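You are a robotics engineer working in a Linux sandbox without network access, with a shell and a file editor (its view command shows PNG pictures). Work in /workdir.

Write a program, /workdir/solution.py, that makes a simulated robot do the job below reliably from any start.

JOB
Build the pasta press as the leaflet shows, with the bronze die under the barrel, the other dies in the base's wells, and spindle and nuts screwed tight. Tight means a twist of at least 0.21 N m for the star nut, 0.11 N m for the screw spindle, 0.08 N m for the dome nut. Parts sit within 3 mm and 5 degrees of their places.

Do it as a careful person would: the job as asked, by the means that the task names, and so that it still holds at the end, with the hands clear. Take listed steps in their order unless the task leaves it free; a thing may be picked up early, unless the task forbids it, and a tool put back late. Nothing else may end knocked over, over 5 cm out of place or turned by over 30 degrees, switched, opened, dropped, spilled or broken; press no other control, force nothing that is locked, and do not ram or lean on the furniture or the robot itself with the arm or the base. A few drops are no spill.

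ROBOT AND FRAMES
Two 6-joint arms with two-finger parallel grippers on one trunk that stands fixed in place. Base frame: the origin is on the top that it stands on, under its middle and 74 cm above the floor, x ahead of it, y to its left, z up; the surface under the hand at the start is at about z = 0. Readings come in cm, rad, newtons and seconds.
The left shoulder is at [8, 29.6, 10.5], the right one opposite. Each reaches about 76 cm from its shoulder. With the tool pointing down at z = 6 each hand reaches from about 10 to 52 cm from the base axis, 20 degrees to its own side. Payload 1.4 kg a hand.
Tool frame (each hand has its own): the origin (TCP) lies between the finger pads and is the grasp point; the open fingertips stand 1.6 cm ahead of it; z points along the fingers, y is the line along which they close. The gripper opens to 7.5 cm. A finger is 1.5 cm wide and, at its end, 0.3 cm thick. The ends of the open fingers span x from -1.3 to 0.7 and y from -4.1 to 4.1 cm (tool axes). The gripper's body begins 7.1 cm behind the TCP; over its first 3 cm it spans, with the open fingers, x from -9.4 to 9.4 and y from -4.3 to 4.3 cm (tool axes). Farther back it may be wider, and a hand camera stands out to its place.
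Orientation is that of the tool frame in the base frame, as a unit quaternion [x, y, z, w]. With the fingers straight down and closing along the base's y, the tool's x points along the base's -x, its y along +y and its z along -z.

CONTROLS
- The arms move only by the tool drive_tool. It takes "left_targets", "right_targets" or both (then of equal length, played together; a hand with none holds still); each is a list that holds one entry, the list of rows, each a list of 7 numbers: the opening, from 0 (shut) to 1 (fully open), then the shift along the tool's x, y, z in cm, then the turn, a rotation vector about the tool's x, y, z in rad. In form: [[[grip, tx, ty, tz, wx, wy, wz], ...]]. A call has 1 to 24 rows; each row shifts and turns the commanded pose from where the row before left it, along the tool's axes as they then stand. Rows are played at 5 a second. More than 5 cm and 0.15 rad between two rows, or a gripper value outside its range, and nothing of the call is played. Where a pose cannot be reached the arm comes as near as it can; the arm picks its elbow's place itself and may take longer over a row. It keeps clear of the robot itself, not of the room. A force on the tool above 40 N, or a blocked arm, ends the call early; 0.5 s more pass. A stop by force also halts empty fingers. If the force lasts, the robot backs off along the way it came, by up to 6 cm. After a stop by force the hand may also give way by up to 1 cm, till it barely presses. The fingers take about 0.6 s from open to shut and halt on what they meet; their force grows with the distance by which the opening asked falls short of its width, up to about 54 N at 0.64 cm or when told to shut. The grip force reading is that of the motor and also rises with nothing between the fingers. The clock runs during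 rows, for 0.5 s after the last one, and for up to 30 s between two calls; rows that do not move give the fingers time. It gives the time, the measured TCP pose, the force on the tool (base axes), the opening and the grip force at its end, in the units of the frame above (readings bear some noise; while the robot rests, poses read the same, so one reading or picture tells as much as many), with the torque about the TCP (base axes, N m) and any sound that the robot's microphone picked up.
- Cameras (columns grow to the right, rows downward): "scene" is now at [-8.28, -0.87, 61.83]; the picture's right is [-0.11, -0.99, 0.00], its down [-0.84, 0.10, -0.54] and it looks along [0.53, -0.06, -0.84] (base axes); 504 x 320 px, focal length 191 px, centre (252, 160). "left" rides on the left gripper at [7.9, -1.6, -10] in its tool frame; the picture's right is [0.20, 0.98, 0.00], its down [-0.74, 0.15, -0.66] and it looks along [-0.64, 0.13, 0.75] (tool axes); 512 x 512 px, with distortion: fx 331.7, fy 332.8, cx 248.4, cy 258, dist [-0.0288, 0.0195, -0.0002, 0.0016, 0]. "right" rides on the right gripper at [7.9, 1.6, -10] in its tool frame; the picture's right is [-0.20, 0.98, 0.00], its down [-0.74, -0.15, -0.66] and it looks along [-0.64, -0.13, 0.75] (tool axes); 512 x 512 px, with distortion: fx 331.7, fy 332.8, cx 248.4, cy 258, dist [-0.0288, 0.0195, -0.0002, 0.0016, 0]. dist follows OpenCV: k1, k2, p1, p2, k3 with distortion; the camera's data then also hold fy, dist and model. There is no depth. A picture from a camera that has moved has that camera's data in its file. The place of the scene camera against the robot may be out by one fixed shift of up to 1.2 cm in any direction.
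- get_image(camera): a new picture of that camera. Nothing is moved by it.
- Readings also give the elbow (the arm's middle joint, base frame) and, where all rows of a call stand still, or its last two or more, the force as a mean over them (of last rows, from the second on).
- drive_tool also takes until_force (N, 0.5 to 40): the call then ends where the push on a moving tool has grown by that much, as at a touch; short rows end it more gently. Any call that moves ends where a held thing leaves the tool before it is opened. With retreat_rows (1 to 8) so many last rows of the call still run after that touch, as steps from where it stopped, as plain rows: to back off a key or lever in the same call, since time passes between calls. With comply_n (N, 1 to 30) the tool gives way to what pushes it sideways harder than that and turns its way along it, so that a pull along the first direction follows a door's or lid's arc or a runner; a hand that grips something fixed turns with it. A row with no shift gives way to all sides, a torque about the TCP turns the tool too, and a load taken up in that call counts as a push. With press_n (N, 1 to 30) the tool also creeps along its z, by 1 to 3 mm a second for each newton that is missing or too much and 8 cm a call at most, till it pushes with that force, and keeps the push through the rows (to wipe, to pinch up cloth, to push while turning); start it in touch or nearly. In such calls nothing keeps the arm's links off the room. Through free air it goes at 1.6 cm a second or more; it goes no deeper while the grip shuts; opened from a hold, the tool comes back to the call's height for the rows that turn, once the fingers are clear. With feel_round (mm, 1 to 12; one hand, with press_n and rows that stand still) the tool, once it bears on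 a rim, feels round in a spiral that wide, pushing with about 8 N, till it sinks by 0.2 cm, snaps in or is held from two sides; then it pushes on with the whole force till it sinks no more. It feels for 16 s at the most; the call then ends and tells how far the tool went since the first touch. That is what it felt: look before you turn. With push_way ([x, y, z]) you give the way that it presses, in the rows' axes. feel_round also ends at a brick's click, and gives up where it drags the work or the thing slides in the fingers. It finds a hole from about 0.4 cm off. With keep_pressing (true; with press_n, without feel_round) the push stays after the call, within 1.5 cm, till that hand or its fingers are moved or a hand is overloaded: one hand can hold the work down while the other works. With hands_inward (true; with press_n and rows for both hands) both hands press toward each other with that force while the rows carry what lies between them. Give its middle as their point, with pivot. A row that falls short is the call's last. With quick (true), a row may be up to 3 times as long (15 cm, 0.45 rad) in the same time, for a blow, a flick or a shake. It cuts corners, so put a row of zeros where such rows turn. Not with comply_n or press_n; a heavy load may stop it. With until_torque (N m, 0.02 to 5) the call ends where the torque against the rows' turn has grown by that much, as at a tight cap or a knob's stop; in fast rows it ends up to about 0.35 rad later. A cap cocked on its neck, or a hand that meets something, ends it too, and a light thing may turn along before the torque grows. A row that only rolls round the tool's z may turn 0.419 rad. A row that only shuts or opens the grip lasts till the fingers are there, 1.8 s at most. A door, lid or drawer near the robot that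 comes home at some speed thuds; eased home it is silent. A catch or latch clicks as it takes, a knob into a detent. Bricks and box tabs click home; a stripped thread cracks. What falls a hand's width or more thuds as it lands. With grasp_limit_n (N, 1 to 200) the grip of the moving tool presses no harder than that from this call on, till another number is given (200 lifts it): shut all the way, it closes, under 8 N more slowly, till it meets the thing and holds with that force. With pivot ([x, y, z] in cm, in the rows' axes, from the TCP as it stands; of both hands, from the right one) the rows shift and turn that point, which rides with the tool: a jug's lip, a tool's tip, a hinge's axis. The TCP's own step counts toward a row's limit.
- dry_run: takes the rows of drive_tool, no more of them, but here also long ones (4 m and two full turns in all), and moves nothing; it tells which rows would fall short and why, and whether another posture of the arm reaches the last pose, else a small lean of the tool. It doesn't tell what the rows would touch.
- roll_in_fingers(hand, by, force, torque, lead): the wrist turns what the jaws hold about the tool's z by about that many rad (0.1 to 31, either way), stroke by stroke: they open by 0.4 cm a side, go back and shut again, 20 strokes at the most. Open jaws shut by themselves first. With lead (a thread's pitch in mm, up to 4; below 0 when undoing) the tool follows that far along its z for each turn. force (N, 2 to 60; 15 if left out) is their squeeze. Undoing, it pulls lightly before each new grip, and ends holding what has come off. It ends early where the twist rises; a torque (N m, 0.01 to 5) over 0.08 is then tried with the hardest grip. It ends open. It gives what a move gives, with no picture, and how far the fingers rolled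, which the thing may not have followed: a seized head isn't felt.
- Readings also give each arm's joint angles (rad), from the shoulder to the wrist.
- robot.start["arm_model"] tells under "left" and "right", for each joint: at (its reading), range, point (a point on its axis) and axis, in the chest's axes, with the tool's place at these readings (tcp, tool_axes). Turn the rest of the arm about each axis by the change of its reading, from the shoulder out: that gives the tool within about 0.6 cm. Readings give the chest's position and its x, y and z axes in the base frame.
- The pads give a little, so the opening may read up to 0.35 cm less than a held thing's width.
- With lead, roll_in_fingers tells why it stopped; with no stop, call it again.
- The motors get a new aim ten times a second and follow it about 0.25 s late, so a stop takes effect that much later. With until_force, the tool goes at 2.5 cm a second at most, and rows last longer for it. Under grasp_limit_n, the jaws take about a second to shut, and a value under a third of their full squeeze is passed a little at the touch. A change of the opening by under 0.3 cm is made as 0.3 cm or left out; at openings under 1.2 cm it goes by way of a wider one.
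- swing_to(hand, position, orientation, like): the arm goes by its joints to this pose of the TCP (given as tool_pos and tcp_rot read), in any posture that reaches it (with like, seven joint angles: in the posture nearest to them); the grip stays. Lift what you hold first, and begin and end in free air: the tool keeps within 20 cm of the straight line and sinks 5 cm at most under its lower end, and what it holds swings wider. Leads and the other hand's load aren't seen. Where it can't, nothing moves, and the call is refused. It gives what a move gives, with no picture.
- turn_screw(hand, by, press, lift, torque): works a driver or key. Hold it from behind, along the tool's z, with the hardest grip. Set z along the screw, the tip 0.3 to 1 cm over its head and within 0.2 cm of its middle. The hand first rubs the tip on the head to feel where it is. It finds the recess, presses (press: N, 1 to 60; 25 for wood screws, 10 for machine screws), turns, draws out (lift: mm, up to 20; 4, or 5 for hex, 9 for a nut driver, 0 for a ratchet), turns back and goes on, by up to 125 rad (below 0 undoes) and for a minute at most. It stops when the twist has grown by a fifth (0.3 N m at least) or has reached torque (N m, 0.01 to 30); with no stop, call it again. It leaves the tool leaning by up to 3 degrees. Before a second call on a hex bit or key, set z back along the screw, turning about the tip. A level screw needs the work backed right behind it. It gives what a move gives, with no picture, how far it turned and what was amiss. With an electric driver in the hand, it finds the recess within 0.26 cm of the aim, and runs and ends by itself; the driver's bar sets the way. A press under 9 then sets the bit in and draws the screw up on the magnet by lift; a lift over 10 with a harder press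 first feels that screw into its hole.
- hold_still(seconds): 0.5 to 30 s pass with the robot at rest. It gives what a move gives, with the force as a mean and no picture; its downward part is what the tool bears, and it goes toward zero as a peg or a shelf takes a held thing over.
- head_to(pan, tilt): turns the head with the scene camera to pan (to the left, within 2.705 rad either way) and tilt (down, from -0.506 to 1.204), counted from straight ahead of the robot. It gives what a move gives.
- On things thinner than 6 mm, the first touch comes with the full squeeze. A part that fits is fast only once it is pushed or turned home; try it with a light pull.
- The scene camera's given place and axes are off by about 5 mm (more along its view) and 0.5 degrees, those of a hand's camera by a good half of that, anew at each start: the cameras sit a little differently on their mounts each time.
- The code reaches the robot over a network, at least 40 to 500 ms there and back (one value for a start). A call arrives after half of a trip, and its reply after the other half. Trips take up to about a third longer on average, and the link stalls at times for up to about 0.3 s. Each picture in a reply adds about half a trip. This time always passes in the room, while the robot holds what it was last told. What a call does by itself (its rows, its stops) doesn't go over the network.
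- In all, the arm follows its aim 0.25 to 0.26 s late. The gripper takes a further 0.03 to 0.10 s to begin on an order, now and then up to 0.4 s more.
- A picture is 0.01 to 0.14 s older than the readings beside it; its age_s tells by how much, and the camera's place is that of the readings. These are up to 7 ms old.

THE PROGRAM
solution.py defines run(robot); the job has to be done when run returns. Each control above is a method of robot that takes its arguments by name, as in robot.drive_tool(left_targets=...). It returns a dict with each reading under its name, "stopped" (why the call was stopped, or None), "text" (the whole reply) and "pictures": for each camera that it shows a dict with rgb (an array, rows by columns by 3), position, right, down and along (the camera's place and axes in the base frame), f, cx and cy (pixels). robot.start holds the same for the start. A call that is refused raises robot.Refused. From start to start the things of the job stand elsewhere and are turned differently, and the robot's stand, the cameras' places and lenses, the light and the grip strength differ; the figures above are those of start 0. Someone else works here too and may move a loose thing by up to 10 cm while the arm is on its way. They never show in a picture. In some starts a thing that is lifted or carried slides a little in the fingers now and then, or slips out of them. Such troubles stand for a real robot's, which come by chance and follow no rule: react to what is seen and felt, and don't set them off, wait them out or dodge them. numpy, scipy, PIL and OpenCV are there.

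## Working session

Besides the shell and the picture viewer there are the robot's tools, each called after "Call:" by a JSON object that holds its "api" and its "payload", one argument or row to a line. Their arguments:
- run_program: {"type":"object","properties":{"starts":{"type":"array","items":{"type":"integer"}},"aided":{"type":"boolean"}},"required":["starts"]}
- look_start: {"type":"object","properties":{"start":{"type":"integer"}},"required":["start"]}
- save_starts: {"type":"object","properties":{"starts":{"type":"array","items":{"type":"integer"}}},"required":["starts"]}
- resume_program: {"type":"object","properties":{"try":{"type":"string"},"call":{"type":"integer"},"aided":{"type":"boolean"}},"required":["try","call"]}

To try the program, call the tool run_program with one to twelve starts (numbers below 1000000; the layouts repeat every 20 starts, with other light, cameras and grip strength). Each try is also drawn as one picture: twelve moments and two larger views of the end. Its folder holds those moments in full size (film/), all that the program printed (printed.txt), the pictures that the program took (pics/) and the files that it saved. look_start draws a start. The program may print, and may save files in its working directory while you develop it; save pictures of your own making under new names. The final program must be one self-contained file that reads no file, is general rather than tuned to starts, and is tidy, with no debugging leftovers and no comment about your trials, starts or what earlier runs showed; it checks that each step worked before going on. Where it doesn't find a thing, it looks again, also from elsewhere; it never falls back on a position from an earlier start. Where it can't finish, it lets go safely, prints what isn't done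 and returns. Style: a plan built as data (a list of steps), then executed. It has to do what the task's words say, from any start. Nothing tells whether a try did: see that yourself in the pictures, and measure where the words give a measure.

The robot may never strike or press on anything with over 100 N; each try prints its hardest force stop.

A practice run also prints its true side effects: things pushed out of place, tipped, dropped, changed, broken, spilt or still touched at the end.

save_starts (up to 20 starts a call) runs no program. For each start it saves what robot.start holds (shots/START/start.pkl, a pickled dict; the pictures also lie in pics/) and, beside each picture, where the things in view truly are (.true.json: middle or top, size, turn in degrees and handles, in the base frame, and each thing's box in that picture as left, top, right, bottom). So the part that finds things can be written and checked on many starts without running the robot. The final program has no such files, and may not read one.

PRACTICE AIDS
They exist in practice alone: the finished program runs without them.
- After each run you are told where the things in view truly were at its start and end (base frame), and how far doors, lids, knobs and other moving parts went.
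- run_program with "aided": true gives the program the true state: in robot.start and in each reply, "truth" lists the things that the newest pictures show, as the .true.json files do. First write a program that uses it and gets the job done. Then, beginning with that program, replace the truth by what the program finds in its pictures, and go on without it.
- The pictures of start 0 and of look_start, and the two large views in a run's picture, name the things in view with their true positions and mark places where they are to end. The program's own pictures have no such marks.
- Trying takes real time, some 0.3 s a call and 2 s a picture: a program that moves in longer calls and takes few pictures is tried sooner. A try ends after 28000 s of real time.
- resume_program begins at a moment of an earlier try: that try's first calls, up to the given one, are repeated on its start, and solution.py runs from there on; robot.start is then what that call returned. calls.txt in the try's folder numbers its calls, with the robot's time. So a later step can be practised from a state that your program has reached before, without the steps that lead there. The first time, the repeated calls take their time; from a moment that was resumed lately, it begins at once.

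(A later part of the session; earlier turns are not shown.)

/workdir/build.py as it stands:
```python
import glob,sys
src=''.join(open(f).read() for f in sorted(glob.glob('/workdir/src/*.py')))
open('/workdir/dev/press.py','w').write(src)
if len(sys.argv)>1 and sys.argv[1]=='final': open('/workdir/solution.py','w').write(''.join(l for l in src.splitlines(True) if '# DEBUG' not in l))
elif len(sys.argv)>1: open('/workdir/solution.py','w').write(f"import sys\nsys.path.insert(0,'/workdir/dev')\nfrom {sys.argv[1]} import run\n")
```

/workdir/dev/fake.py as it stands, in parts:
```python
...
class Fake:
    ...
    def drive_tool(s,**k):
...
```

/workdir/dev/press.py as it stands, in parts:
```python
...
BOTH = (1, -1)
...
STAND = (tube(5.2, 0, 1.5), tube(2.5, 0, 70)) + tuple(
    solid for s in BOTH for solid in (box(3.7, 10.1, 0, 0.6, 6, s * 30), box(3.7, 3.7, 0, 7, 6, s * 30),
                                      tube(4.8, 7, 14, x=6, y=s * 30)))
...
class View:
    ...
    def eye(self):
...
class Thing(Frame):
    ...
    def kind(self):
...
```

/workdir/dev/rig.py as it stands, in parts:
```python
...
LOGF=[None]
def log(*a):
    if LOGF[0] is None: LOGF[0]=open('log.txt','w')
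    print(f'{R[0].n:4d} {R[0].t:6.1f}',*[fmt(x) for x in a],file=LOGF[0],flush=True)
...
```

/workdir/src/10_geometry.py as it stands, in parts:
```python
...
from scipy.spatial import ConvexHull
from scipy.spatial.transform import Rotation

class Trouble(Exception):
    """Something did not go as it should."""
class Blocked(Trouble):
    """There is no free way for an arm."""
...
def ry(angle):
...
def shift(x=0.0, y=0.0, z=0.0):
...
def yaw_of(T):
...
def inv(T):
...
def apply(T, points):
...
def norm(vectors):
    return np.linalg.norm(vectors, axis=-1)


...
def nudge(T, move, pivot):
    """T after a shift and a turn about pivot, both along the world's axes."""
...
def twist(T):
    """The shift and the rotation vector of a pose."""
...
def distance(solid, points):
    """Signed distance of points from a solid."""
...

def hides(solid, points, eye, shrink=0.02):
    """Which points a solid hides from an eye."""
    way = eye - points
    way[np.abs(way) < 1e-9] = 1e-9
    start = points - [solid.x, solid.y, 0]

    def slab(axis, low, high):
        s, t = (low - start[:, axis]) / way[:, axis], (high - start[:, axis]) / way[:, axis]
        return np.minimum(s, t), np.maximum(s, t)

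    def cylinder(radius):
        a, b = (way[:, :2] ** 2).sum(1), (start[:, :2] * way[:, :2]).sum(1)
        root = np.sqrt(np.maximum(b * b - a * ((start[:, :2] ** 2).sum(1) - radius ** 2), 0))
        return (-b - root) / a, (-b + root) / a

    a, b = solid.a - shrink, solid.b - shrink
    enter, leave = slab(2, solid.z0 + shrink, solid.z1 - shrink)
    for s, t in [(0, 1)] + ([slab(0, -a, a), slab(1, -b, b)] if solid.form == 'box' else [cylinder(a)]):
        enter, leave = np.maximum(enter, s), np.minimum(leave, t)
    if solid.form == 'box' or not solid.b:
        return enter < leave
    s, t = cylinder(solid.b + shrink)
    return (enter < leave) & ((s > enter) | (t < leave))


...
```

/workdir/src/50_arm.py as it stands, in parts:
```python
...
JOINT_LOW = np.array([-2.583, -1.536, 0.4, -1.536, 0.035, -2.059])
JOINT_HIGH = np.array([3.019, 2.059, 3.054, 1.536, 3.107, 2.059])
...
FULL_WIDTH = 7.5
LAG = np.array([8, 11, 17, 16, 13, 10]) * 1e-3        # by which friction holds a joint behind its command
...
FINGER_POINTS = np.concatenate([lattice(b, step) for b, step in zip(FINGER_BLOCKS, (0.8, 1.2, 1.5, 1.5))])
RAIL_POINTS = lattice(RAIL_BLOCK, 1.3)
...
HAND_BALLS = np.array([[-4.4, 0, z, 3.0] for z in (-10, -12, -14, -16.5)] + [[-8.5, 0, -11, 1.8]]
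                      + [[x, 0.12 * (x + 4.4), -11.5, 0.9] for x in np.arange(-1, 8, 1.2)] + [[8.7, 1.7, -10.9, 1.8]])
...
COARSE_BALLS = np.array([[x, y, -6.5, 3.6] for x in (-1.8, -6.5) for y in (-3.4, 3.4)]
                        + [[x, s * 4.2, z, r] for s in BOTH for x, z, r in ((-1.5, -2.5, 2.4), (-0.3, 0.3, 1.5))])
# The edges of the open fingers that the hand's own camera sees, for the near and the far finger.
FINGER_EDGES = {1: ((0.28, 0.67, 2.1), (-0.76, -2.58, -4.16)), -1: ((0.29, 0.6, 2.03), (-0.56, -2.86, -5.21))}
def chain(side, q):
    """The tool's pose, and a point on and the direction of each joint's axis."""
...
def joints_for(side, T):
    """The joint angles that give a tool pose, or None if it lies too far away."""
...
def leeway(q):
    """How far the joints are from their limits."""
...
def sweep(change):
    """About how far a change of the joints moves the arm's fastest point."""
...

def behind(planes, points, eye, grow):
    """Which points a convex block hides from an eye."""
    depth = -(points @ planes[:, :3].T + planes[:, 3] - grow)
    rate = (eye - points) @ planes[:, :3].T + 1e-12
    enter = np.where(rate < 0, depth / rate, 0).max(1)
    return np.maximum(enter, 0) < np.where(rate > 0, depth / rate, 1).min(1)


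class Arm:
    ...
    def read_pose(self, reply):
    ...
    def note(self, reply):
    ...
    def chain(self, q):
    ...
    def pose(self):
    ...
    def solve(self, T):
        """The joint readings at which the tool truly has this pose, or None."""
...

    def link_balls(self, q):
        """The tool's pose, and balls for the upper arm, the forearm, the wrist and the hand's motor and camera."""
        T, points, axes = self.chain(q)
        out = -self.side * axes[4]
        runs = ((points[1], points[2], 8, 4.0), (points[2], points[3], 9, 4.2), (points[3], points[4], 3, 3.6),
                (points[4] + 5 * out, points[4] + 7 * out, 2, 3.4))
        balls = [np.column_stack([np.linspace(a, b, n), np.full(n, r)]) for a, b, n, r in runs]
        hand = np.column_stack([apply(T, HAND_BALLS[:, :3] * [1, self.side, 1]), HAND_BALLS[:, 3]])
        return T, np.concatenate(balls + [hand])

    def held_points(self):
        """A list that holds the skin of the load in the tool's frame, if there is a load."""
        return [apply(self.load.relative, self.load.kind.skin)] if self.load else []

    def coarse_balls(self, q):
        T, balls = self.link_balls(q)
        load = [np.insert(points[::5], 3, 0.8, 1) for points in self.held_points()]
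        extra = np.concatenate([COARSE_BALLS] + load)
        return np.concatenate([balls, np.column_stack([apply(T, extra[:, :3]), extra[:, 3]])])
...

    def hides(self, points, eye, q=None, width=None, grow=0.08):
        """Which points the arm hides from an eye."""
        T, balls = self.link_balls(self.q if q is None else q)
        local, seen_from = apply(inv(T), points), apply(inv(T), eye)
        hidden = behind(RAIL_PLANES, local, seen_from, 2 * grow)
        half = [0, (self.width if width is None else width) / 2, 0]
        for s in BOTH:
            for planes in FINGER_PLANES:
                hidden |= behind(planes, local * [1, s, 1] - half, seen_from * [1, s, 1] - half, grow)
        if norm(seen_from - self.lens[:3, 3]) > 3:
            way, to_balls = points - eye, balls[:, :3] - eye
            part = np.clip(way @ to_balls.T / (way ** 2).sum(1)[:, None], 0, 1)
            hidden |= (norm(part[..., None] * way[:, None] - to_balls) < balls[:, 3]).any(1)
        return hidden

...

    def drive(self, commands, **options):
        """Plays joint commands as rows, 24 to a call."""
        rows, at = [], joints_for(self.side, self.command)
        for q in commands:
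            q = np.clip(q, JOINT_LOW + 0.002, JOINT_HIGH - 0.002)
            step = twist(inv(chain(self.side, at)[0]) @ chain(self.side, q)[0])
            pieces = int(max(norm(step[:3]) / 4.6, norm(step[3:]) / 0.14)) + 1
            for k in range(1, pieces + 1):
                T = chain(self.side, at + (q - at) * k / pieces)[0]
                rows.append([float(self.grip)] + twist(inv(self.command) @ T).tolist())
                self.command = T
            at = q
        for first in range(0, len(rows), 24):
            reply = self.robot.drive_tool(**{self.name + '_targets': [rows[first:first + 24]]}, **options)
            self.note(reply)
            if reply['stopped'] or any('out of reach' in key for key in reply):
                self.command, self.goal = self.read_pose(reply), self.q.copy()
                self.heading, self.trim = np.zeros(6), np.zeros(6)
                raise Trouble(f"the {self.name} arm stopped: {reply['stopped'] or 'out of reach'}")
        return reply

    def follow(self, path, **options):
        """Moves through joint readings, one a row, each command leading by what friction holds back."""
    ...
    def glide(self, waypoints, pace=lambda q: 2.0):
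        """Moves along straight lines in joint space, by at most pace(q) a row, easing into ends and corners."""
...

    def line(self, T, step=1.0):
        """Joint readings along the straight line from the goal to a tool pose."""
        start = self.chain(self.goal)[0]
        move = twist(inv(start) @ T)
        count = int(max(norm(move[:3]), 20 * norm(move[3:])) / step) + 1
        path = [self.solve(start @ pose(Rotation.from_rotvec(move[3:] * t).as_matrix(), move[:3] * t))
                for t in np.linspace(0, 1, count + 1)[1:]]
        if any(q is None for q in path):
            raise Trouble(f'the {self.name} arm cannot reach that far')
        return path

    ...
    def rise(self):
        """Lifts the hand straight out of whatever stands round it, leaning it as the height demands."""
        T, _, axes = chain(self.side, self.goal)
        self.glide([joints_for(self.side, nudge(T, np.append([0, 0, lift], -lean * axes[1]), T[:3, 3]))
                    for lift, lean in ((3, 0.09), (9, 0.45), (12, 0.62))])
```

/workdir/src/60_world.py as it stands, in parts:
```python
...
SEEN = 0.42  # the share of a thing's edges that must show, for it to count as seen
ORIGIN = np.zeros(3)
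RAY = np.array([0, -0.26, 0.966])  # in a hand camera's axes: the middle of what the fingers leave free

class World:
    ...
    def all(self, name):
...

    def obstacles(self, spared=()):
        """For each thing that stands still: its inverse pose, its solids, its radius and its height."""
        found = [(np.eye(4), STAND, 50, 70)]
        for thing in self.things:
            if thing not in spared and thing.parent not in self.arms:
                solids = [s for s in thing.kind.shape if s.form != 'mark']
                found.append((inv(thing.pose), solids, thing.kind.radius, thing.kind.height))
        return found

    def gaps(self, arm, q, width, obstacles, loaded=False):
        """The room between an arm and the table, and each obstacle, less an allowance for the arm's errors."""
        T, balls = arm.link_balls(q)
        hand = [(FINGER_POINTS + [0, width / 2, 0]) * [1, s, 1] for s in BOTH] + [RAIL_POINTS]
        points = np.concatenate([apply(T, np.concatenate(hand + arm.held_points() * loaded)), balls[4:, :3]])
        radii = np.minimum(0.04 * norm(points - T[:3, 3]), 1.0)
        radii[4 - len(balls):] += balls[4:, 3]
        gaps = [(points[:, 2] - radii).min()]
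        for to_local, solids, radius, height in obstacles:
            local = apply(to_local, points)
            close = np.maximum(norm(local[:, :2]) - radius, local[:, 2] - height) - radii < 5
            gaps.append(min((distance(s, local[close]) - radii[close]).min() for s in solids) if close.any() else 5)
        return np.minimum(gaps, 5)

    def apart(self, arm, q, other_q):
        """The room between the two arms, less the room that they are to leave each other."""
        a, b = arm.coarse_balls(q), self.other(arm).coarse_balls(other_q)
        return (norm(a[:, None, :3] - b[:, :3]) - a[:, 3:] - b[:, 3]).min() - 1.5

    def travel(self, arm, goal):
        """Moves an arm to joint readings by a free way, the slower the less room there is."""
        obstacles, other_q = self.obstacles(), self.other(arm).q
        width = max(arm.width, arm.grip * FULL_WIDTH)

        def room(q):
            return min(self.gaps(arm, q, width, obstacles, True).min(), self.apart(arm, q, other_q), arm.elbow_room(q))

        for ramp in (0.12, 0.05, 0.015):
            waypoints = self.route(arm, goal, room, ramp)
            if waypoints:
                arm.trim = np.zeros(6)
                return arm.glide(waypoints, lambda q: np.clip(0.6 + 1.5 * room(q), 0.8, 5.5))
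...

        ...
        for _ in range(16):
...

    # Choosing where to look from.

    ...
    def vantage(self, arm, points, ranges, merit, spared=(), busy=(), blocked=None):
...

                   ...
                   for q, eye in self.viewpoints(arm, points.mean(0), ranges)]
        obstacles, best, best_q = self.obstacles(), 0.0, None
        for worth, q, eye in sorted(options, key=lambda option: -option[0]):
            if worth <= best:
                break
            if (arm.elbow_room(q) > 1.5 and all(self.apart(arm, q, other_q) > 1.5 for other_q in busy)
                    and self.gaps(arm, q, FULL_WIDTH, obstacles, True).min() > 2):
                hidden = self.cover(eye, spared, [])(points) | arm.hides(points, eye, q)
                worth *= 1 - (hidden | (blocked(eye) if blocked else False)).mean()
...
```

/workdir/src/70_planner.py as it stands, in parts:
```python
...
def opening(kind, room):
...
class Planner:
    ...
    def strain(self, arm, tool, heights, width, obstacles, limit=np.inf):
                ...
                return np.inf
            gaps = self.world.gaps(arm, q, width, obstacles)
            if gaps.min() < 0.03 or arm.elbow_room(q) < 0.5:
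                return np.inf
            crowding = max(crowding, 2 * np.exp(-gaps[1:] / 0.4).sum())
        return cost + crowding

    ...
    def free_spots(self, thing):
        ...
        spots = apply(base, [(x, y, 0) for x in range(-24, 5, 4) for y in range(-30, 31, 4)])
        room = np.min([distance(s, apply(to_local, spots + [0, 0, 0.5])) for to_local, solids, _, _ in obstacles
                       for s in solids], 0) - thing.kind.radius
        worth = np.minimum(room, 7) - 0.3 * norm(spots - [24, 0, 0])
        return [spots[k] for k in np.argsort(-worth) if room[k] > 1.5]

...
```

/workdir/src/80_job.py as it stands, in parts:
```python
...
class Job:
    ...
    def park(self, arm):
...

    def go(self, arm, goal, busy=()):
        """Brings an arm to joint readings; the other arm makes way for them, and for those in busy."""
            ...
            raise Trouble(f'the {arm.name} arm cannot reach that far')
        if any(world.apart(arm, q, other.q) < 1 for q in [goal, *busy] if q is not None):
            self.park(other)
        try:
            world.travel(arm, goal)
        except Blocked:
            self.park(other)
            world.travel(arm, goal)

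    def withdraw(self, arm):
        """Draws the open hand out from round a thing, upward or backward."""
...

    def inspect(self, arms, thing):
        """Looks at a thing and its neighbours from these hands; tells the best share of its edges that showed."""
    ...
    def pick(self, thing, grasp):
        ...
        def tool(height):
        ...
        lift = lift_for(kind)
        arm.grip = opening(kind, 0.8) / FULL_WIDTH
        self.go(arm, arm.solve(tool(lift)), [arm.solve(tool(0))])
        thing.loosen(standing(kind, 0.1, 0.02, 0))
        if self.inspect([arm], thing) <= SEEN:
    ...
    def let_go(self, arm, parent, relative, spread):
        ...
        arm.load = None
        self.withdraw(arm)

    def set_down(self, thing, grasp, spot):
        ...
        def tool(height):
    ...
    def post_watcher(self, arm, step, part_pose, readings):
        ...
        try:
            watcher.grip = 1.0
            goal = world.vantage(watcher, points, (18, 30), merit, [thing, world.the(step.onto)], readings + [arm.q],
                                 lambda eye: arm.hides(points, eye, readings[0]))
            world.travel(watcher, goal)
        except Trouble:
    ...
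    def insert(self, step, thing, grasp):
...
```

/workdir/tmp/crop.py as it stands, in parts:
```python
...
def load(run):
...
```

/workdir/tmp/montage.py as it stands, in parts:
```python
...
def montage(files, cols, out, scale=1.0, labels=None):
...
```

```bash
cd /workdir && python3 - <<'E'
p='/workdir/src/10_geometry.py'; s=open(p).read()
s=s.replace("    return np.linalg.norm(vectors, axis=-1)","    return np.sqrt(np.einsum('...i,...i', vectors, vectors))")
s=s.replace('''def hides(solid''','''class Obstacles:
    """Many upright solids, each given with a pose, whose distances are reckoned at one go."""

    def __init__(self, placed):
        rows = []
        for T, s in placed:
            x, y, z = apply(T, [s.x, s.y, 0])
            sides = (s.a, s.b, 0, -np.inf) if s.form == 'box' else (0, 0, s.a, s.b or -np.inf)
            rows.append((x, y, np.cos(yaw_of(T)), np.sin(yaw_of(T)), *sides, z + s.z0, z + s.z1))
        self.table = np.array(rows, np.float32).T[:, :, None]

    def gaps(self, balls, which=slice(None)):
        """The distance of each solid (rows) from each ball (columns: x, y, z and radius)."""
        x, y, cos, sin, a, b, radius, bore, z0, z1 = self.table[:, which]
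        u, v, z, margin = balls.T.astype(np.float32)
        u, v = np.abs(cos * (u - x) + sin * (v - y)) - a, np.abs(cos * (v - y) - sin * (u - x)) - b
        out = np.sqrt(np.maximum(u, 0) ** 2 + np.maximum(v, 0) ** 2)
        side = np.maximum(out - radius + np.minimum(np.maximum(u, v), 0), bore - out)
        end = np.maximum(z0 - z, z - z1)
        inside = np.minimum(np.maximum(side, end), 0)
        return np.sqrt(np.maximum(side, 0) ** 2 + np.maximum(end, 0) ** 2) + inside - margin


def hides(solid''')
open(p,'w').write(s)

p='/workdir/src/50_arm.py'; s=open(p).read()
a=s.index("    def link_balls("); b=s.index("    def hides(")
s=s[:a]+'''    def link_balls(self, q):
        """The tool's pose, and balls for the upper arm, the forearm, the wrist and the hand's motor and camera."""
        T, points, axes = self.chain(q)
        links = LINK_BALLS[:, :5] @ np.vstack([points[1:5], -self.side * axes[4]])
        return T, np.vstack([np.column_stack([links, LINK_BALLS[:, 5]]), carry(T, HAND_BALLS * [1, self.side, 1, 1])])

    def body(self, q, width, loaded=True):
        """Balls round the arm and its load, and fine ones for the fingers and the load alone."""
        T, links = self.link_balls(q)
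        coarse, fine = [COARSE_BALLS], [(FINGER_POINTS + [0, width / 2, 0]) * [1, s, 1] for s in BOTH] + [RAIL_POINTS]
        if self.load and loaded:
            fine.append(apply(self.load.relative, self.load.kind.skin))
            coarse.append(np.insert(fine[-1][::3], 3, 1.0, 1))
        fine = np.vstack(fine)
        links[:, 3] += np.minimum(ALLOWANCE * norm(links[:, :3] - T[:3, 3]), 1.0)
        return Body(links, carry(T, np.vstack(coarse)), carry(T, np.column_stack([fine, ALLOWANCE * norm(fine)])))

'''+s[b:]
s=s.replace('''# The edges of the open''','''# Balls along the links: weights of the shoulder, elbow, wrist, heel and the heel's axis, then the radius.
LINK_BALLS = np.array([[1 - t, t, 0, 0, 0, 4.0] for t in np.linspace(0, 1, 8)]
                      + [[0, 1 - t, t, 0, 0, 4.2] for t in np.linspace(0, 1, 9)]
                      + [[0, 0, 0.5, 0.5, 0, 3.6], [0, 0, 0, 1, 0, 3.6], [0, 0, 0, 1, 5, 3.4], [0, 0, 0, 1, 7, 3.4]])
ALLOWANCE = 0.04  # for the arm's errors, per cm from the grasp point
# The edges of the open''')
s=s.replace('''def behind(planes''','''def carry(T, balls):
    return np.column_stack([apply(T, balls[:, :3]), balls[:, 3]])


def between(a, b):
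    """The least distance between two sets of balls."""
    return (cdist(a[:, :3], b[:, :3]) - a[:, 3:] - b[:, 3]).min()


class Body(namedtuple('Body', 'links coarse fine')):
    def gaps(self, obstacles):
        """The room from the table and from each obstacle, up to 4 cm."""
        links = obstacles.gaps(self.links[4:]).min(1)
        hand = obstacles.gaps(self.coarse).min(1)
        close = hand < 3
        hand[close] = obstacles.gaps(self.fine, close).min(1)
        table = min((balls[:, 2] - balls[:, 3]).min() for balls in (self.links[4:], self.fine))
        return np.append(table, np.minimum(links, hand)).clip(max=4)

    def apart(self, other):
        return between(np.vstack(self[:2]), np.vstack(other[:2]))

    @property
    def elbow_room(self):
        """The room between the hand and its own upper arm."""
        return between(self.links[:7], np.vstack([self.links[len(LINK_BALLS):], self.coarse])) + 1


def behind(planes''')
open(p,'w').write(s)
p='/workdir/src/10_geometry.py'; s=open(p).read()
s=s.replace("from scipy.spatial.transform","from scipy.spatial.distance import cdist\nfrom scipy.spatial.transform")
open(p,'w').write(s)

p='/workdir/src/60_world.py'; s=open(p).read()
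a=s.index("    def obstacles("); b=s.index("    # Choosing where")
s=s[:a]+'''    def obstacles(self, spared=()):
        """The robot's fixed parts and all things that are neither held nor spared."""
        placed = [(thing.pose, thing.kind.shape) for thing in self.things
                  if thing not in spared and thing.parent not in self.arms] + [(np.eye(4), STAND)]
        return Obstacles([(T, s) for T, shape in placed for s in shape if s.form != 'mark'])

    def apart(self, arm, q, other_q):
        """The room between the two arms."""
        return arm.body(q, FULL_WIDTH).apart(self.other(arm).body(other_q, FULL_WIDTH))

    def travel(self, arm, goal):
        """Moves an arm to joint readings by a free way, the slower the less room there is."""
        obstacles, other = self.obstacles(), self.other(arm).body(self.other(arm).q, FULL_WIDTH)

        def room(q, width=max(arm.width, arm.grip * FULL_WIDTH)):
            body = arm.body(q, width)
            return min(body.gaps(obstacles).min(), body.apart(other), body.elbow_room)

        way_out, way_in = self.exit(arm, arm.goal, room), self.exit(arm, goal, room)
        waypoints = self.route(arm, way_out[-1], way_in[-1], room)
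        arm.trim = np.zeros(6)
        arm.glide(way_out[-1:] + waypoints + [goal], lambda q: np.clip(0.6 + 1.5 * room(q), 0.8, 5.5))

    def exit(self, arm, q, room):
        """The best straight way from joint readings, upward or backward, to where there is room."""
        T, first, best = arm.chain(q)[0], room(q), (-np.inf, [q])
        for up, back, lean in ((1, 0, 0), (0, 1, 0), (0.6, 0.6, 0), (1, 0, 0.03), (-0.3, 1.1, 0), (0.3, 0.8, -0.03)):
            way, gaps = [q], [first]
            while gaps[-1] < ROOMY and len(way) < 16 and gaps[-1] > min(first, 0.6) - 0.25:
                size = len(way)
                step = arm.solve(shift(z=up * size) @ T @ pose(ry(lean * size), (0, 0, -back * size)))
                if step is None:
                    break
                way.append(step)
                gaps.append(room(step))
            merit = 3 * min(gaps) + min(gaps[-1], ROOMY) - 0.06 * len(way)
            best = max(best, (merit, way), key=lambda option: option[0])
        return best[1]

    def route(self, arm, start, goal, room):
        """The waypoints after start, from a roadmap whose edges are checked as they are needed."""
        margin = min(ROOMY - 0.3, room(start) - 0.15, room(goal) - 0.15)

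        def free(a, b):
            length, done = sweep(b - a), 0.0
            while done < length:
                spare = room(a + (b - a) * done / length) - margin
                if spare < 0:
                    return False
                done += max(spare, 1.0)
            return True

        if margin > -0.3 and free(start, goal):
            return [goal]
        nodes, checked = [start, goal], {}
        for _ in range(5 if margin > -0.3 else 0):
            nodes += [q for q in self.samples(arm, start, goal) if q is not None and room(q) > margin + 0.5]
            lengths = sweep(np.array(nodes)[:, None] - nodes) + 6
            for (i, j), is_free in checked.items():
                lengths[i, j] = lengths[j, i] = lengths[i, j] * is_free
            for _ in range(60):
                before, path = dijkstra(lengths, indices=1, return_predecessors=True)[1], [0]
                while before[path[-1]] >= 0:
                    path.append(before[path[-1]])
                if path[-1] != 1:
                    break
                for i, j in zip(path, path[1:]):
                    if (i, j) not in checked:
                        checked[i, j] = free(nodes[i], nodes[j])
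                    if not checked[i, j]:
                        lengths[i, j] = lengths[j, i] = 0
                        break
                else:
                    return [nodes[i] for i in path[1:]]
        raise Blocked(f'no free way for the {arm.name} arm')

    def samples(self, arm, start, goal):
        """Joint readings above and behind both ends of a way, and round about between them."""
        for q in (start, goal):
            T = arm.chain(q)[0]
            for size in (4, 8, 13, 20):
                up, back = self.random.uniform(0, size, 2)
                yield arm.solve(shift(z=up) @ T @ pose(ry(self.random.uniform(0, 0.035 * size)), (0, 0, -back)))
                yield q + self.random.normal([0, -1, 0, -1, 0, 0], 1) * 0.015 * size
        for _ in range(14):
            q = self.random.dirichlet([1, 1, 0.6]) @ np.array([start, goal, arm.rest])
            q += self.random.normal([0, -0.2, 0, -0.15, 0, 0], 0.22)
            yield q if leeway(q) > 0.05 else None

'''+s[b:]
s=s.replace('''            if (arm.elbow_room(q) > 1.5 and all(self.apart(arm, q, other_q) > 1.5 for other_q in busy)
                    and self.gaps(arm, q, FULL_WIDTH, obstacles, True).min() > 2):
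''','''            body = arm.body(q, FULL_WIDTH)
            if min([body.elbow_room, body.gaps(obstacles).min()] + [body.apart(other) for other in others]) > 2:
''').replace('''        obstacles, best, best_q = self.obstacles(), 0.0, None
''','''        obstacles, best, best_q = self.obstacles(), 0.0, None
        others = [self.other(arm).body(q, FULL_WIDTH) for q in busy]
''').replace("ORIGIN = np.zeros(3)\n","ROOMY = 1.6  # the room that an arm keeps on its way\nORIGIN = np.zeros(3)\n")
s=s.replace("            yield q + self.random.normal([0, -1, 0, -1, 0, 0], 1) * 0.015 * size\n","""            near = q + self.random.normal([0, -1, 0, -1, 0, 0], 1) * 0.015 * size
                yield near if leeway(near) > 0.05 else None
""")
open(p,'w').write(s)

p='/workdir/src/70_planner.py'; s=open(p).read()
s=s.replace('''            gaps = self.world.gaps(arm, q, width, obstacles)
            if gaps.min() < 0.03 or arm.elbow_room(q) < 0.5:''','''            body = arm.body(q, width, loaded=False)
            gaps = body.gaps(obstacles)
            if gaps.min() < 0.03 or body.elbow_room < 0.5:''')
s=s.replace("2 * np.exp(-gaps[1:] / 0.4).sum())","1.2 * np.exp(-gaps[1:] / 0.45).sum())")
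s=s.replace('''        room = np.min([distance(s, apply(to_local, spots + [0, 0, 0.5])) for to_local, solids, _, _ in obstacles
                       for s in solids], 0) - thing.kind.radius
''','''        room = obstacles.gaps(np.insert(spots + [0, 0, 0.5], 3, thing.kind.radius, 1)).min(0)
''')
open(p,'w').write(s)
p='/workdir/src/80_job.py'; s=open(p).read()
a=s.index("    def withdraw("); b=s.index("    def inspect(")
s=s[:a]+s[b:]
s=s.replace("        self.withdraw(arm)\n","").replace("other.q) < 1 for","other.q) < ROOMY for")
s=s.replace('''        arm.grip = opening(kind, 0.8) / FULL_WIDTH
        self.go(arm, arm.solve(tool(lift)), [arm.solve(tool(0))])
''','''        self.go(arm, arm.solve(tool(lift)), [arm.solve(tool(0))], opening(kind, 0.8))
''').replace("def go(self, arm, goal, busy=()):","def go(self, arm, goal, busy=(), width=None):").replace("world.travel(arm, goal)\n        except Blocked:\n            self.park(other)\n            world.travel(arm, goal)","world.travel(arm, goal, width)\n        except Blocked:\n            self.park(other)\n            world.travel(arm, goal, width)")
s=s.replace("            watcher.grip = 1.0\n","").replace("world.travel(watcher, goal)","world.travel(watcher, goal, FULL_WIDTH)")
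open(p,'w').write(s)

p='/workdir/src/60_world.py'; s=open(p).read()
a=s.index("    def travel("); b=s.index("    def exit(")
s=s[:a]+'''    def travel(self, arm, goal, width=None):
        """Moves an arm to joint readings by a free way, the slower the less room there is.

        Once the hand is out in the open, its fingers go to width.
        """
        obstacles, other = self.obstacles(), self.other(arm).body(self.other(arm).q, FULL_WIDTH)

        def room_for(opening):
            def room(q):
                body = arm.body(q, opening)
                return min(body.gaps(obstacles).min(), body.apart(other), body.elbow_room)
            return room

        tight, room = room_for(arm.width), room_for(width or arm.width)
        way_out, way_in = self.exit(arm, arm.goal, tight), self.exit(arm, goal, room)
        if room(way_out[-1]) < ROOMY - 0.3:
            way_out += self.exit(arm, way_out[-1], room)
        waypoints = self.route(arm, way_out[-1], way_in[-1], room)
        arm.trim = np.zeros(6)
        path = arm.paced(way_out[1:] + waypoints + way_in[-2::-1], lambda q: np.clip(0.6 + 1.5 * tight(q), 0.8, 5.5))
        out = np.argmin(sweep(path - way_out[-1]))
        arm.follow(path, [arm.grip] * out + [width / FULL_WIDTH if width else arm.grip] * (len(path) - out))

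'''+s[b:]
open(p,'w').write(s)
p='/workdir/src/50_arm.py'; s=open(p).read()
a=s.index("    def drive("); b=s.index("    def line(")
s=s[:a]+'''    def follow(self, path, grips=None, **options):
        """Moves through joint readings, about one a row, each command leading by what friction holds back."""
        rows, at = [], joints_for(self.side, self.command)
        for q, self.grip in zip(path, grips or [self.grip] * len(path)):
            self.heading = np.clip(self.heading + (q - self.goal) / 0.001, -1, 1)
            self.goal = q
            lead = np.clip(q + self.heading * LAG + self.trim, JOINT_LOW + 0.002, JOINT_HIGH - 0.002)
            step = twist(inv(self.command) @ chain(self.side, lead)[0])
            for between_ in np.linspace(at, lead, int(max(norm(step[:3]) / 4.6, norm(step[3:]) / 0.14)) + 2)[1:]:
                T = chain(self.side, between_)[0]
                rows.append([float(self.grip)] + twist(inv(self.command) @ T).tolist())
                self.command = T
            at = lead
        for first in range(0, len(rows), 24):
            reply = self.robot.drive_tool(**{self.name + '_targets': [rows[first:first + 24]]}, **options)
            self.note(reply)
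            if reply['stopped'] or any('out of reach' in key for key in reply):
                self.command, self.goal = self.read_pose(reply), self.q.copy()
                self.heading, self.trim = np.zeros(6), np.zeros(6)
                raise Trouble(f"the {self.name} arm stopped: {reply['stopped'] or 'out of reach'}")
        return reply

    def set_width(self, width):
        return self.follow([self.goal] * 2, [width / FULL_WIDTH] * 2)

    def paced(self, waypoints, pace=lambda q: 2.0):
        """Readings along straight lines in joint space, at most pace(q) apart, easing into ends and corners."""
        corners = [self.goal]
        for q in waypoints:
            corners += list(np.linspace(corners[-1], q, int(sweep(q - corners[-1]) / 1.5) + 2)[1:])
        corners = np.array(corners)[np.append(True, sweep(np.diff(corners, axis=0)) > 1e-6)]
        if len(corners) < 3:
            return corners[-1:]
        steps = sweep(np.diff(corners, axis=0))
        bends = sweep(np.diff(np.diff(corners, axis=0) / steps[:, None], axis=0))
        speeds = [0.4] + [min(pace(q), 1.5 / (bend + 0.1)) for q, bend in zip(corners[1:], bends)] + [0.4]
        marks = np.append(0, np.cumsum(steps))
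        speeds = np.sqrt((np.square(speeds) + 2.0 * np.abs(marks[:, None] - marks)).min(1))
        times = np.append(0, np.cumsum(2 * steps / (speeds[1:] + speeds[:-1])))
        rows = np.linspace(0, times[-1], int(times[-1]) + 2)[1:]
        return np.column_stack([np.interp(rows, times, joint) for joint in corners.T])

'''+s[b:]
s=s.replace('''        self.glide([joints_for(self.side, nudge(T, np.append([0, 0, lift], -lean * axes[1]), T[:3, 3]))
                    for lift, lean in ((3, 0.09), (9, 0.45), (12, 0.62))])''','''        self.follow(self.paced([joints_for(self.side, nudge(T, np.append([0, 0, lift], -lean * axes[1]), T[:3, 3]))
                                for lift, lean in ((3, 0.09), (9, 0.45), (12, 0.62))]))''')
open(p,'w').write(s)
E
sed -i 's/self.heights_dummy//' src/25_plan.py; python3 build.py steps; sed -i 's/^def log(\*a):/def log(*a):/' dev/rig.py; python3 tmp/t.py; grep -v "look\|miss\|bite\|seen\|check\|SAVED\|gripped\|down" tmp/w/log.txt
```

```text
real 43 cpu 44
  17   51.2 STEP 0 white die
  17   51.2 direct left 1.61 20.00
  44   96.6 STEP 1 steel die
  44   96.6 direct left 1.74 30.00
  69  146.6 STEP 2 short pillar
  69  146.6 direct left 0.39 62.00
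  95  194.6 STEP 3 short pillar
  95  194.6 staged left 0.70 [14.65 -0.53]
 111  229.5 direct left 0.38 62.00
 138  272.4 STEP 4 die plate
 138  272.4 direct left 0.06 45.00
 167  325.8 STEP 5 bronze die
 167  325.8 direct left 5.10 20.00
 192  373.6 STEP 6 barrel
 192  373.6 direct left 1.09 55.00
 221  428.8 STEP 7 piston
 221  428.8 direct left 1.34 40.00
 251  482.6 STEP 8 long pillar
 251  482.6 direct left 0.39 55.00
 279  537.0 STEP 9 long pillar
 279  537.0 direct left 0.43 55.00
 303  578.0 STEP 10 crosshead
 303  578.0 direct right 0.17 42.00
 332  624.6 STEP 11 washer
 332  624.6 direct left 2.47 35.00
 358  671.4 STEP 12 washer
 358  671.4 direct left 2.48 35.00
```

Call:
{"api": "run_program", "payload": {
  "starts": [101,121],
  "aided": true
}}

```text
start 101: the program ran to its end; ended at 120 s after 52 calls; force stops 0; side effects: pp base is still touched; pp die white is still touched; picture: runs/013_start101/film.png
truly, at the start (base frame, cm): press base middle [31.0, 10.1, 10.8], turned -87.0 degrees; short pillar middle [42.7, 36.8, 3.6], turned -77.0 degrees; long pillar middle [41.5, 42.2, 5.6], turned -77.0 degrees; brass washer middle [35.5, 40.8, 1.8], turned -77.0 degrees; short pillar middle [45.2, 26.1, 3.6], turned -77.0 degrees; long pillar middle [43.9, 31.4, 5.6], turned -77.0 degrees; brass washer middle [36.7, 35.4, 1.8], turned -77.0 degrees; die plate middle [17.4, -11.3, 0.7], turned -121.0 degrees; crosshead bar middle [13.4, 16.6, 1.1], turned -91.0 degrees; bronze die middle [34.0, -4.5, 0.7], turned -110.0 degrees; white die middle [34.0, -12.7, 0.7], turned -85.0 degrees; brass barrel middle [36.3, -20.2, 3.1], turned -91.0 degrees; nylon piston middle [27.4, -25.3, 2.5], turned -108.0 degrees;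 hand wheel middle [33.0, -35.9, 1.2], turned -86.0 degrees; star nut middle [18.8, 32.4, 1.0], turned -78.0 degrees; screw spindle middle [38.2, 27.4, 6.8], turned -77.0 degrees
truly, at the end (base frame, cm): press base middle [31.0, 10.1, 10.8], turned -87.0 degrees; short pillar middle [42.7, 36.8, 3.6], turned -77.0 degrees; long pillar middle [41.5, 42.2, 5.6], turned -77.0 degrees; brass washer middle [35.5, 40.8, 1.8], turned -77.0 degrees; short pillar middle [45.2, 26.1, 3.6], turned -77.0 degrees; brass washer middle [36.7, 35.4, 1.8], turned -77.0 degrees; die plate middle [17.4, -11.3, 0.7], turned -121.0 degrees; crosshead bar middle [13.4, 16.6, 1.1], turned -91.0 degrees; bronze die middle [34.0, -4.5, 0.7], turned -110.0 degrees; white die middle [26.3, 13.4, 2.7], turned -77.0 degrees; steel die middle [31.0, 51.2, 0.7], turned -66.0 degrees; brass barrel middle [36.3, -20.2, 3.1], turned -91.0 degrees; nylon piston middle [27.4, -25.3, 2.5], turned -108.0 degrees; hand wheel middle [33.0, -35.9, 1.2], turned -86.0 degrees; star nut middle [18.8, 32.4, 1.0], turned -78.0 degrees; star nut middle [17.8, 42.8, 1.0], turned -114.0 degrees
real 172 cpu 10

start 121: the program ran to its end; ended at 121 s after 53 calls; force stops 0; side effects: pp base is still touched; pp die white is still touched; picture: runs/013_start121/film.png
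truly, at the start (base frame, cm): press base middle [31.0, 10.1, 10.8], turned -87.0 degrees; short pillar middle [42.7, 36.8, 3.6], turned -77.0 degrees; long pillar middle [41.5, 42.2, 5.6], turned -77.0 degrees; brass washer middle [35.5, 40.8, 1.8], turned -77.0 degrees; short pillar middle [45.2, 26.1, 3.6], turned -77.0 degrees; long pillar middle [43.9, 31.4, 5.6], turned -77.0 degrees; brass washer middle [36.7, 35.4, 1.8], turned -77.0 degrees; die plate middle [17.4, -11.3, 0.7], turned -121.0 degrees; crosshead bar middle [13.4, 16.6, 1.1], turned -91.0 degrees; bronze die middle [34.0, -4.5, 0.7], turned -110.0 degrees; white die middle [34.0, -12.7, 0.7], turned -85.0 degrees; brass barrel middle [36.3, -20.2, 3.1], turned -91.0 degrees; nylon piston middle [27.4, -25.3, 2.5], turned -108.0 degrees; hand wheel middle [33.0, -35.9, 1.2], turned -86.0 degrees; star nut middle [18.8, 32.4, 1.0], turned -78.0 degrees; screw spindle middle [38.2, 27.4, 6.8], turned -77.0 degrees
truly, at the end (base frame, cm): press base middle [31.0, 10.1, 10.8], turned -87.0 degrees; short pillar middle [42.7, 36.8, 3.6], turned -77.0 degrees; long pillar middle [41.5, 42.2, 5.6], turned -77.0 degrees; brass washer middle [35.5, 40.8, 1.8], turned -77.0 degrees; short pillar middle [45.2, 26.1, 3.6], turned -77.0 degrees; brass washer middle [36.7, 35.4, 1.8], turned -77.0 degrees; die plate middle [17.4, -11.3, 0.7], turned -121.0 degrees; crosshead bar middle [13.4, 16.6, 1.1], turned -91.0 degrees; bronze die middle [34.0, -4.5, 0.7], turned -110.0 degrees; white die middle [26.2, 13.4, 3.0], turned -77.0 degrees; steel die middle [31.0, 51.2, 0.7], turned -66.0 degrees; brass barrel middle [36.3, -20.2, 3.1], turned -91.0 degrees; nylon piston middle [27.4, -25.3, 2.5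], turned -108.0 degrees; hand wheel middle [33.0, -35.9, 1.2], turned -86.0 degrees; star nut middle [18.8, 32.4, 1.0], turned -78.0 degrees; star nut middle [17.8, 42.8, 1.0], turned -114.0 degrees
real 180 cpu 10
```

```bash
cd /workdir && cut -c1-220 runs/013_start101/log.txt | head -30; grep -v look runs/013_start121/log.txt | head -12; cat > tmp/ov.py <<'E'
import sys,glob; sys.path.insert(0,'/workdir/tmp')
from montage import *
a=sys.argv; fs=sorted(glob.glob(f'/workdir/runs/{a[1]}*/ov/*.jpg'))
ids=eval(a[2]); fs=[f for f in fs if int(f[-8:-4]) in ids]
montage(fs,int(a[3]) if len(a)>3 else 3,'/workdir/tmp/m0.png',float(a[4]) if len(a)>4 else .6,[f[-8:-4] for f in fs])
E
python3 tmp/ov.py 013_start101 "range(20,60)" 4 0.48
```

```text
   6   21.4    look left rack 0.71 d15.3; steel die 0.89 d15.3; washer 0.80 d15.9
   8   25.5    look left rack 0.77 d13.4; base 0.89 d22.9; steel die 0.70 d15.6; spindle 0.87 d13.9; washer 0.90 d14.0; washer 0.88 d14.0; star nut 0.84 d19.2; long pillar 0.96 d14.1; short pillar 0.91 d14.0; long pillar
  10   32.0    look left rack 0.88 d0.4; base 0.82 d2.3; crosshead 0.93 d5.7; bronze die 0.97 d4.4; spindle 0.75 d0.7; short pillar 0.85 d0.7
  13   41.5    look right wheel 0.79 d7.1; barrel 0.93 d6.5; white die 0.73 d7.0; piston 0.80 d6.8; dome nut 0.91 d8.9
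  15   46.2    look right rack 0.90 d5.8; base 0.78 d5.8; die plate 0.97 d7.8; bronze die 0.96 d5.8; spindle 0.80 d5.9; short pillar 0.92 d5.8
  16   51.8 SAVED 0
  16   51.8 STEP 0 white die
  16   51.8 direct left 1.60 20.00
  19   60.7    look left barrel 0.92 d1.9; bronze die 0.95 d2.8; white die 0.86 d2.1
  22   64.1    look left barrel 0.93 d0.5; bronze die 0.90 d0.5; white die 0.84 d0.4
  25   71.1 gripped 4.62 off [1.1 -0.9 1.8 mm 0.1 0.1 -0.2 deg]
  31   90.6    look left base 0.66 d1.3; white die 0.85 d0.8
  32   90.6    look right base 0.80 d1.7; crosshead 0.84 d1.3; white die 0.78 d1.6
  36   99.1    look left base 0.65 d0.6; white die 0.86 d0.2
  37   99.1    look right base 0.78 d0.4; crosshead 0.86 d0.3; white die 0.79 d0.5
  37   99.1 miss [1.7 1.0 -1.2 mm 0.1 0.3 0.3 deg] sd [0.4 0.4 0.2 mm 0.3 0.3 0.9 deg]
  40  105.0    look left base 0.68 d0.4; white die 0.85 d0.1
  41  105.0    look right base 0.79 d0.2; crosshead 0.86 d0.0; white die 0.83 d0.2
  41  105.0 miss [1.1 -1.1 0.0 mm -0.4 -0.2 -0.1 deg] sd [0.4 0.3 0.2 mm 0.2 0.2 0.9 deg]
  43  108.4    look left base 0.65 d0.2; white die 0.85 d0.2
  44  108.4    look right base 0.79 d0.1; crosshead 0.86 d0.1; white die 0.77 d0.2
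  44  108.4 miss [1.3 -1.1 -0.4 mm 0.1 0.2 0.0 deg] sd [0.3 0.3 0.2 mm 0.2 0.2 0.9 deg]
  48  116.8    look left base 0.66 d0.2; white die 0.85 d0.1
  49  116.8    look right base 0.77 d0.1; crosshead 0.86 d0.1; white die 0.83 d0.2
  49  116.8 miss [2.5 -0.0 0.4 mm -0.0 0.3 0.2 deg] sd [0.3 0.3 0.2 mm 0.2 0.2 0.9 deg]
  50  119.6 bite [-0.0 0.5 4.4 mm 0.1 -0.2 0.0 deg]
  51  119.6    look left base 0.66 d0.1; white die 0.89 d1.0
  52  119.6    look right base 0.79 d0.1; crosshead 0.86 d0.1; white die 0.77 d1.2
  52  119.6 seen [1.2 -0.8 4.7 mm -0.0 -0.1 0.0 deg]
  52  119.6 Traceback (most recent call last):
  16   50.6 SAVED 0
  16   50.6 STEP 0 white die
  16   50.6 direct left 1.60 20.00
  25   69.5 gripped 4.64 off [3.2 -1.1 2.0 mm 0.1 0.4 -0.2 deg]
  37   98.3 miss [1.1 2.0 -0.6 mm -0.2 0.1 0.2 deg] sd [0.4 0.4 0.3 mm 0.3 0.3 0.9 deg]
  42  106.4 miss [-1.4 0.9 1.0 mm -0.2 0.2 -0.2 deg] sd [0.4 0.3 0.2 mm 0.3 0.2 0.9 deg]
  47  114.5 miss [-1.3 1.8 -0.1 mm -0.1 0.0 0.3 deg] sd [0.3 0.3 0.2 mm 0.2 0.2 0.9 deg]
  50  117.8 miss [-1.0 0.9 0.3 mm -0.2 -0.2 0.1 deg] sd [0.3 0.3 0.2 mm 0.2 0.2 0.9 deg]
  51  120.3 bite [-0.3 1.0 7.1 mm 0.0 0.0 0.2 deg]
  53  120.3 seen [-1.4 1.2 7.5 mm -0.0 0.1 0.1 deg]
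  53  120.3 Traceback (most recent call last):
  File "/workdir/dev/steps.py", line 23, in run
```

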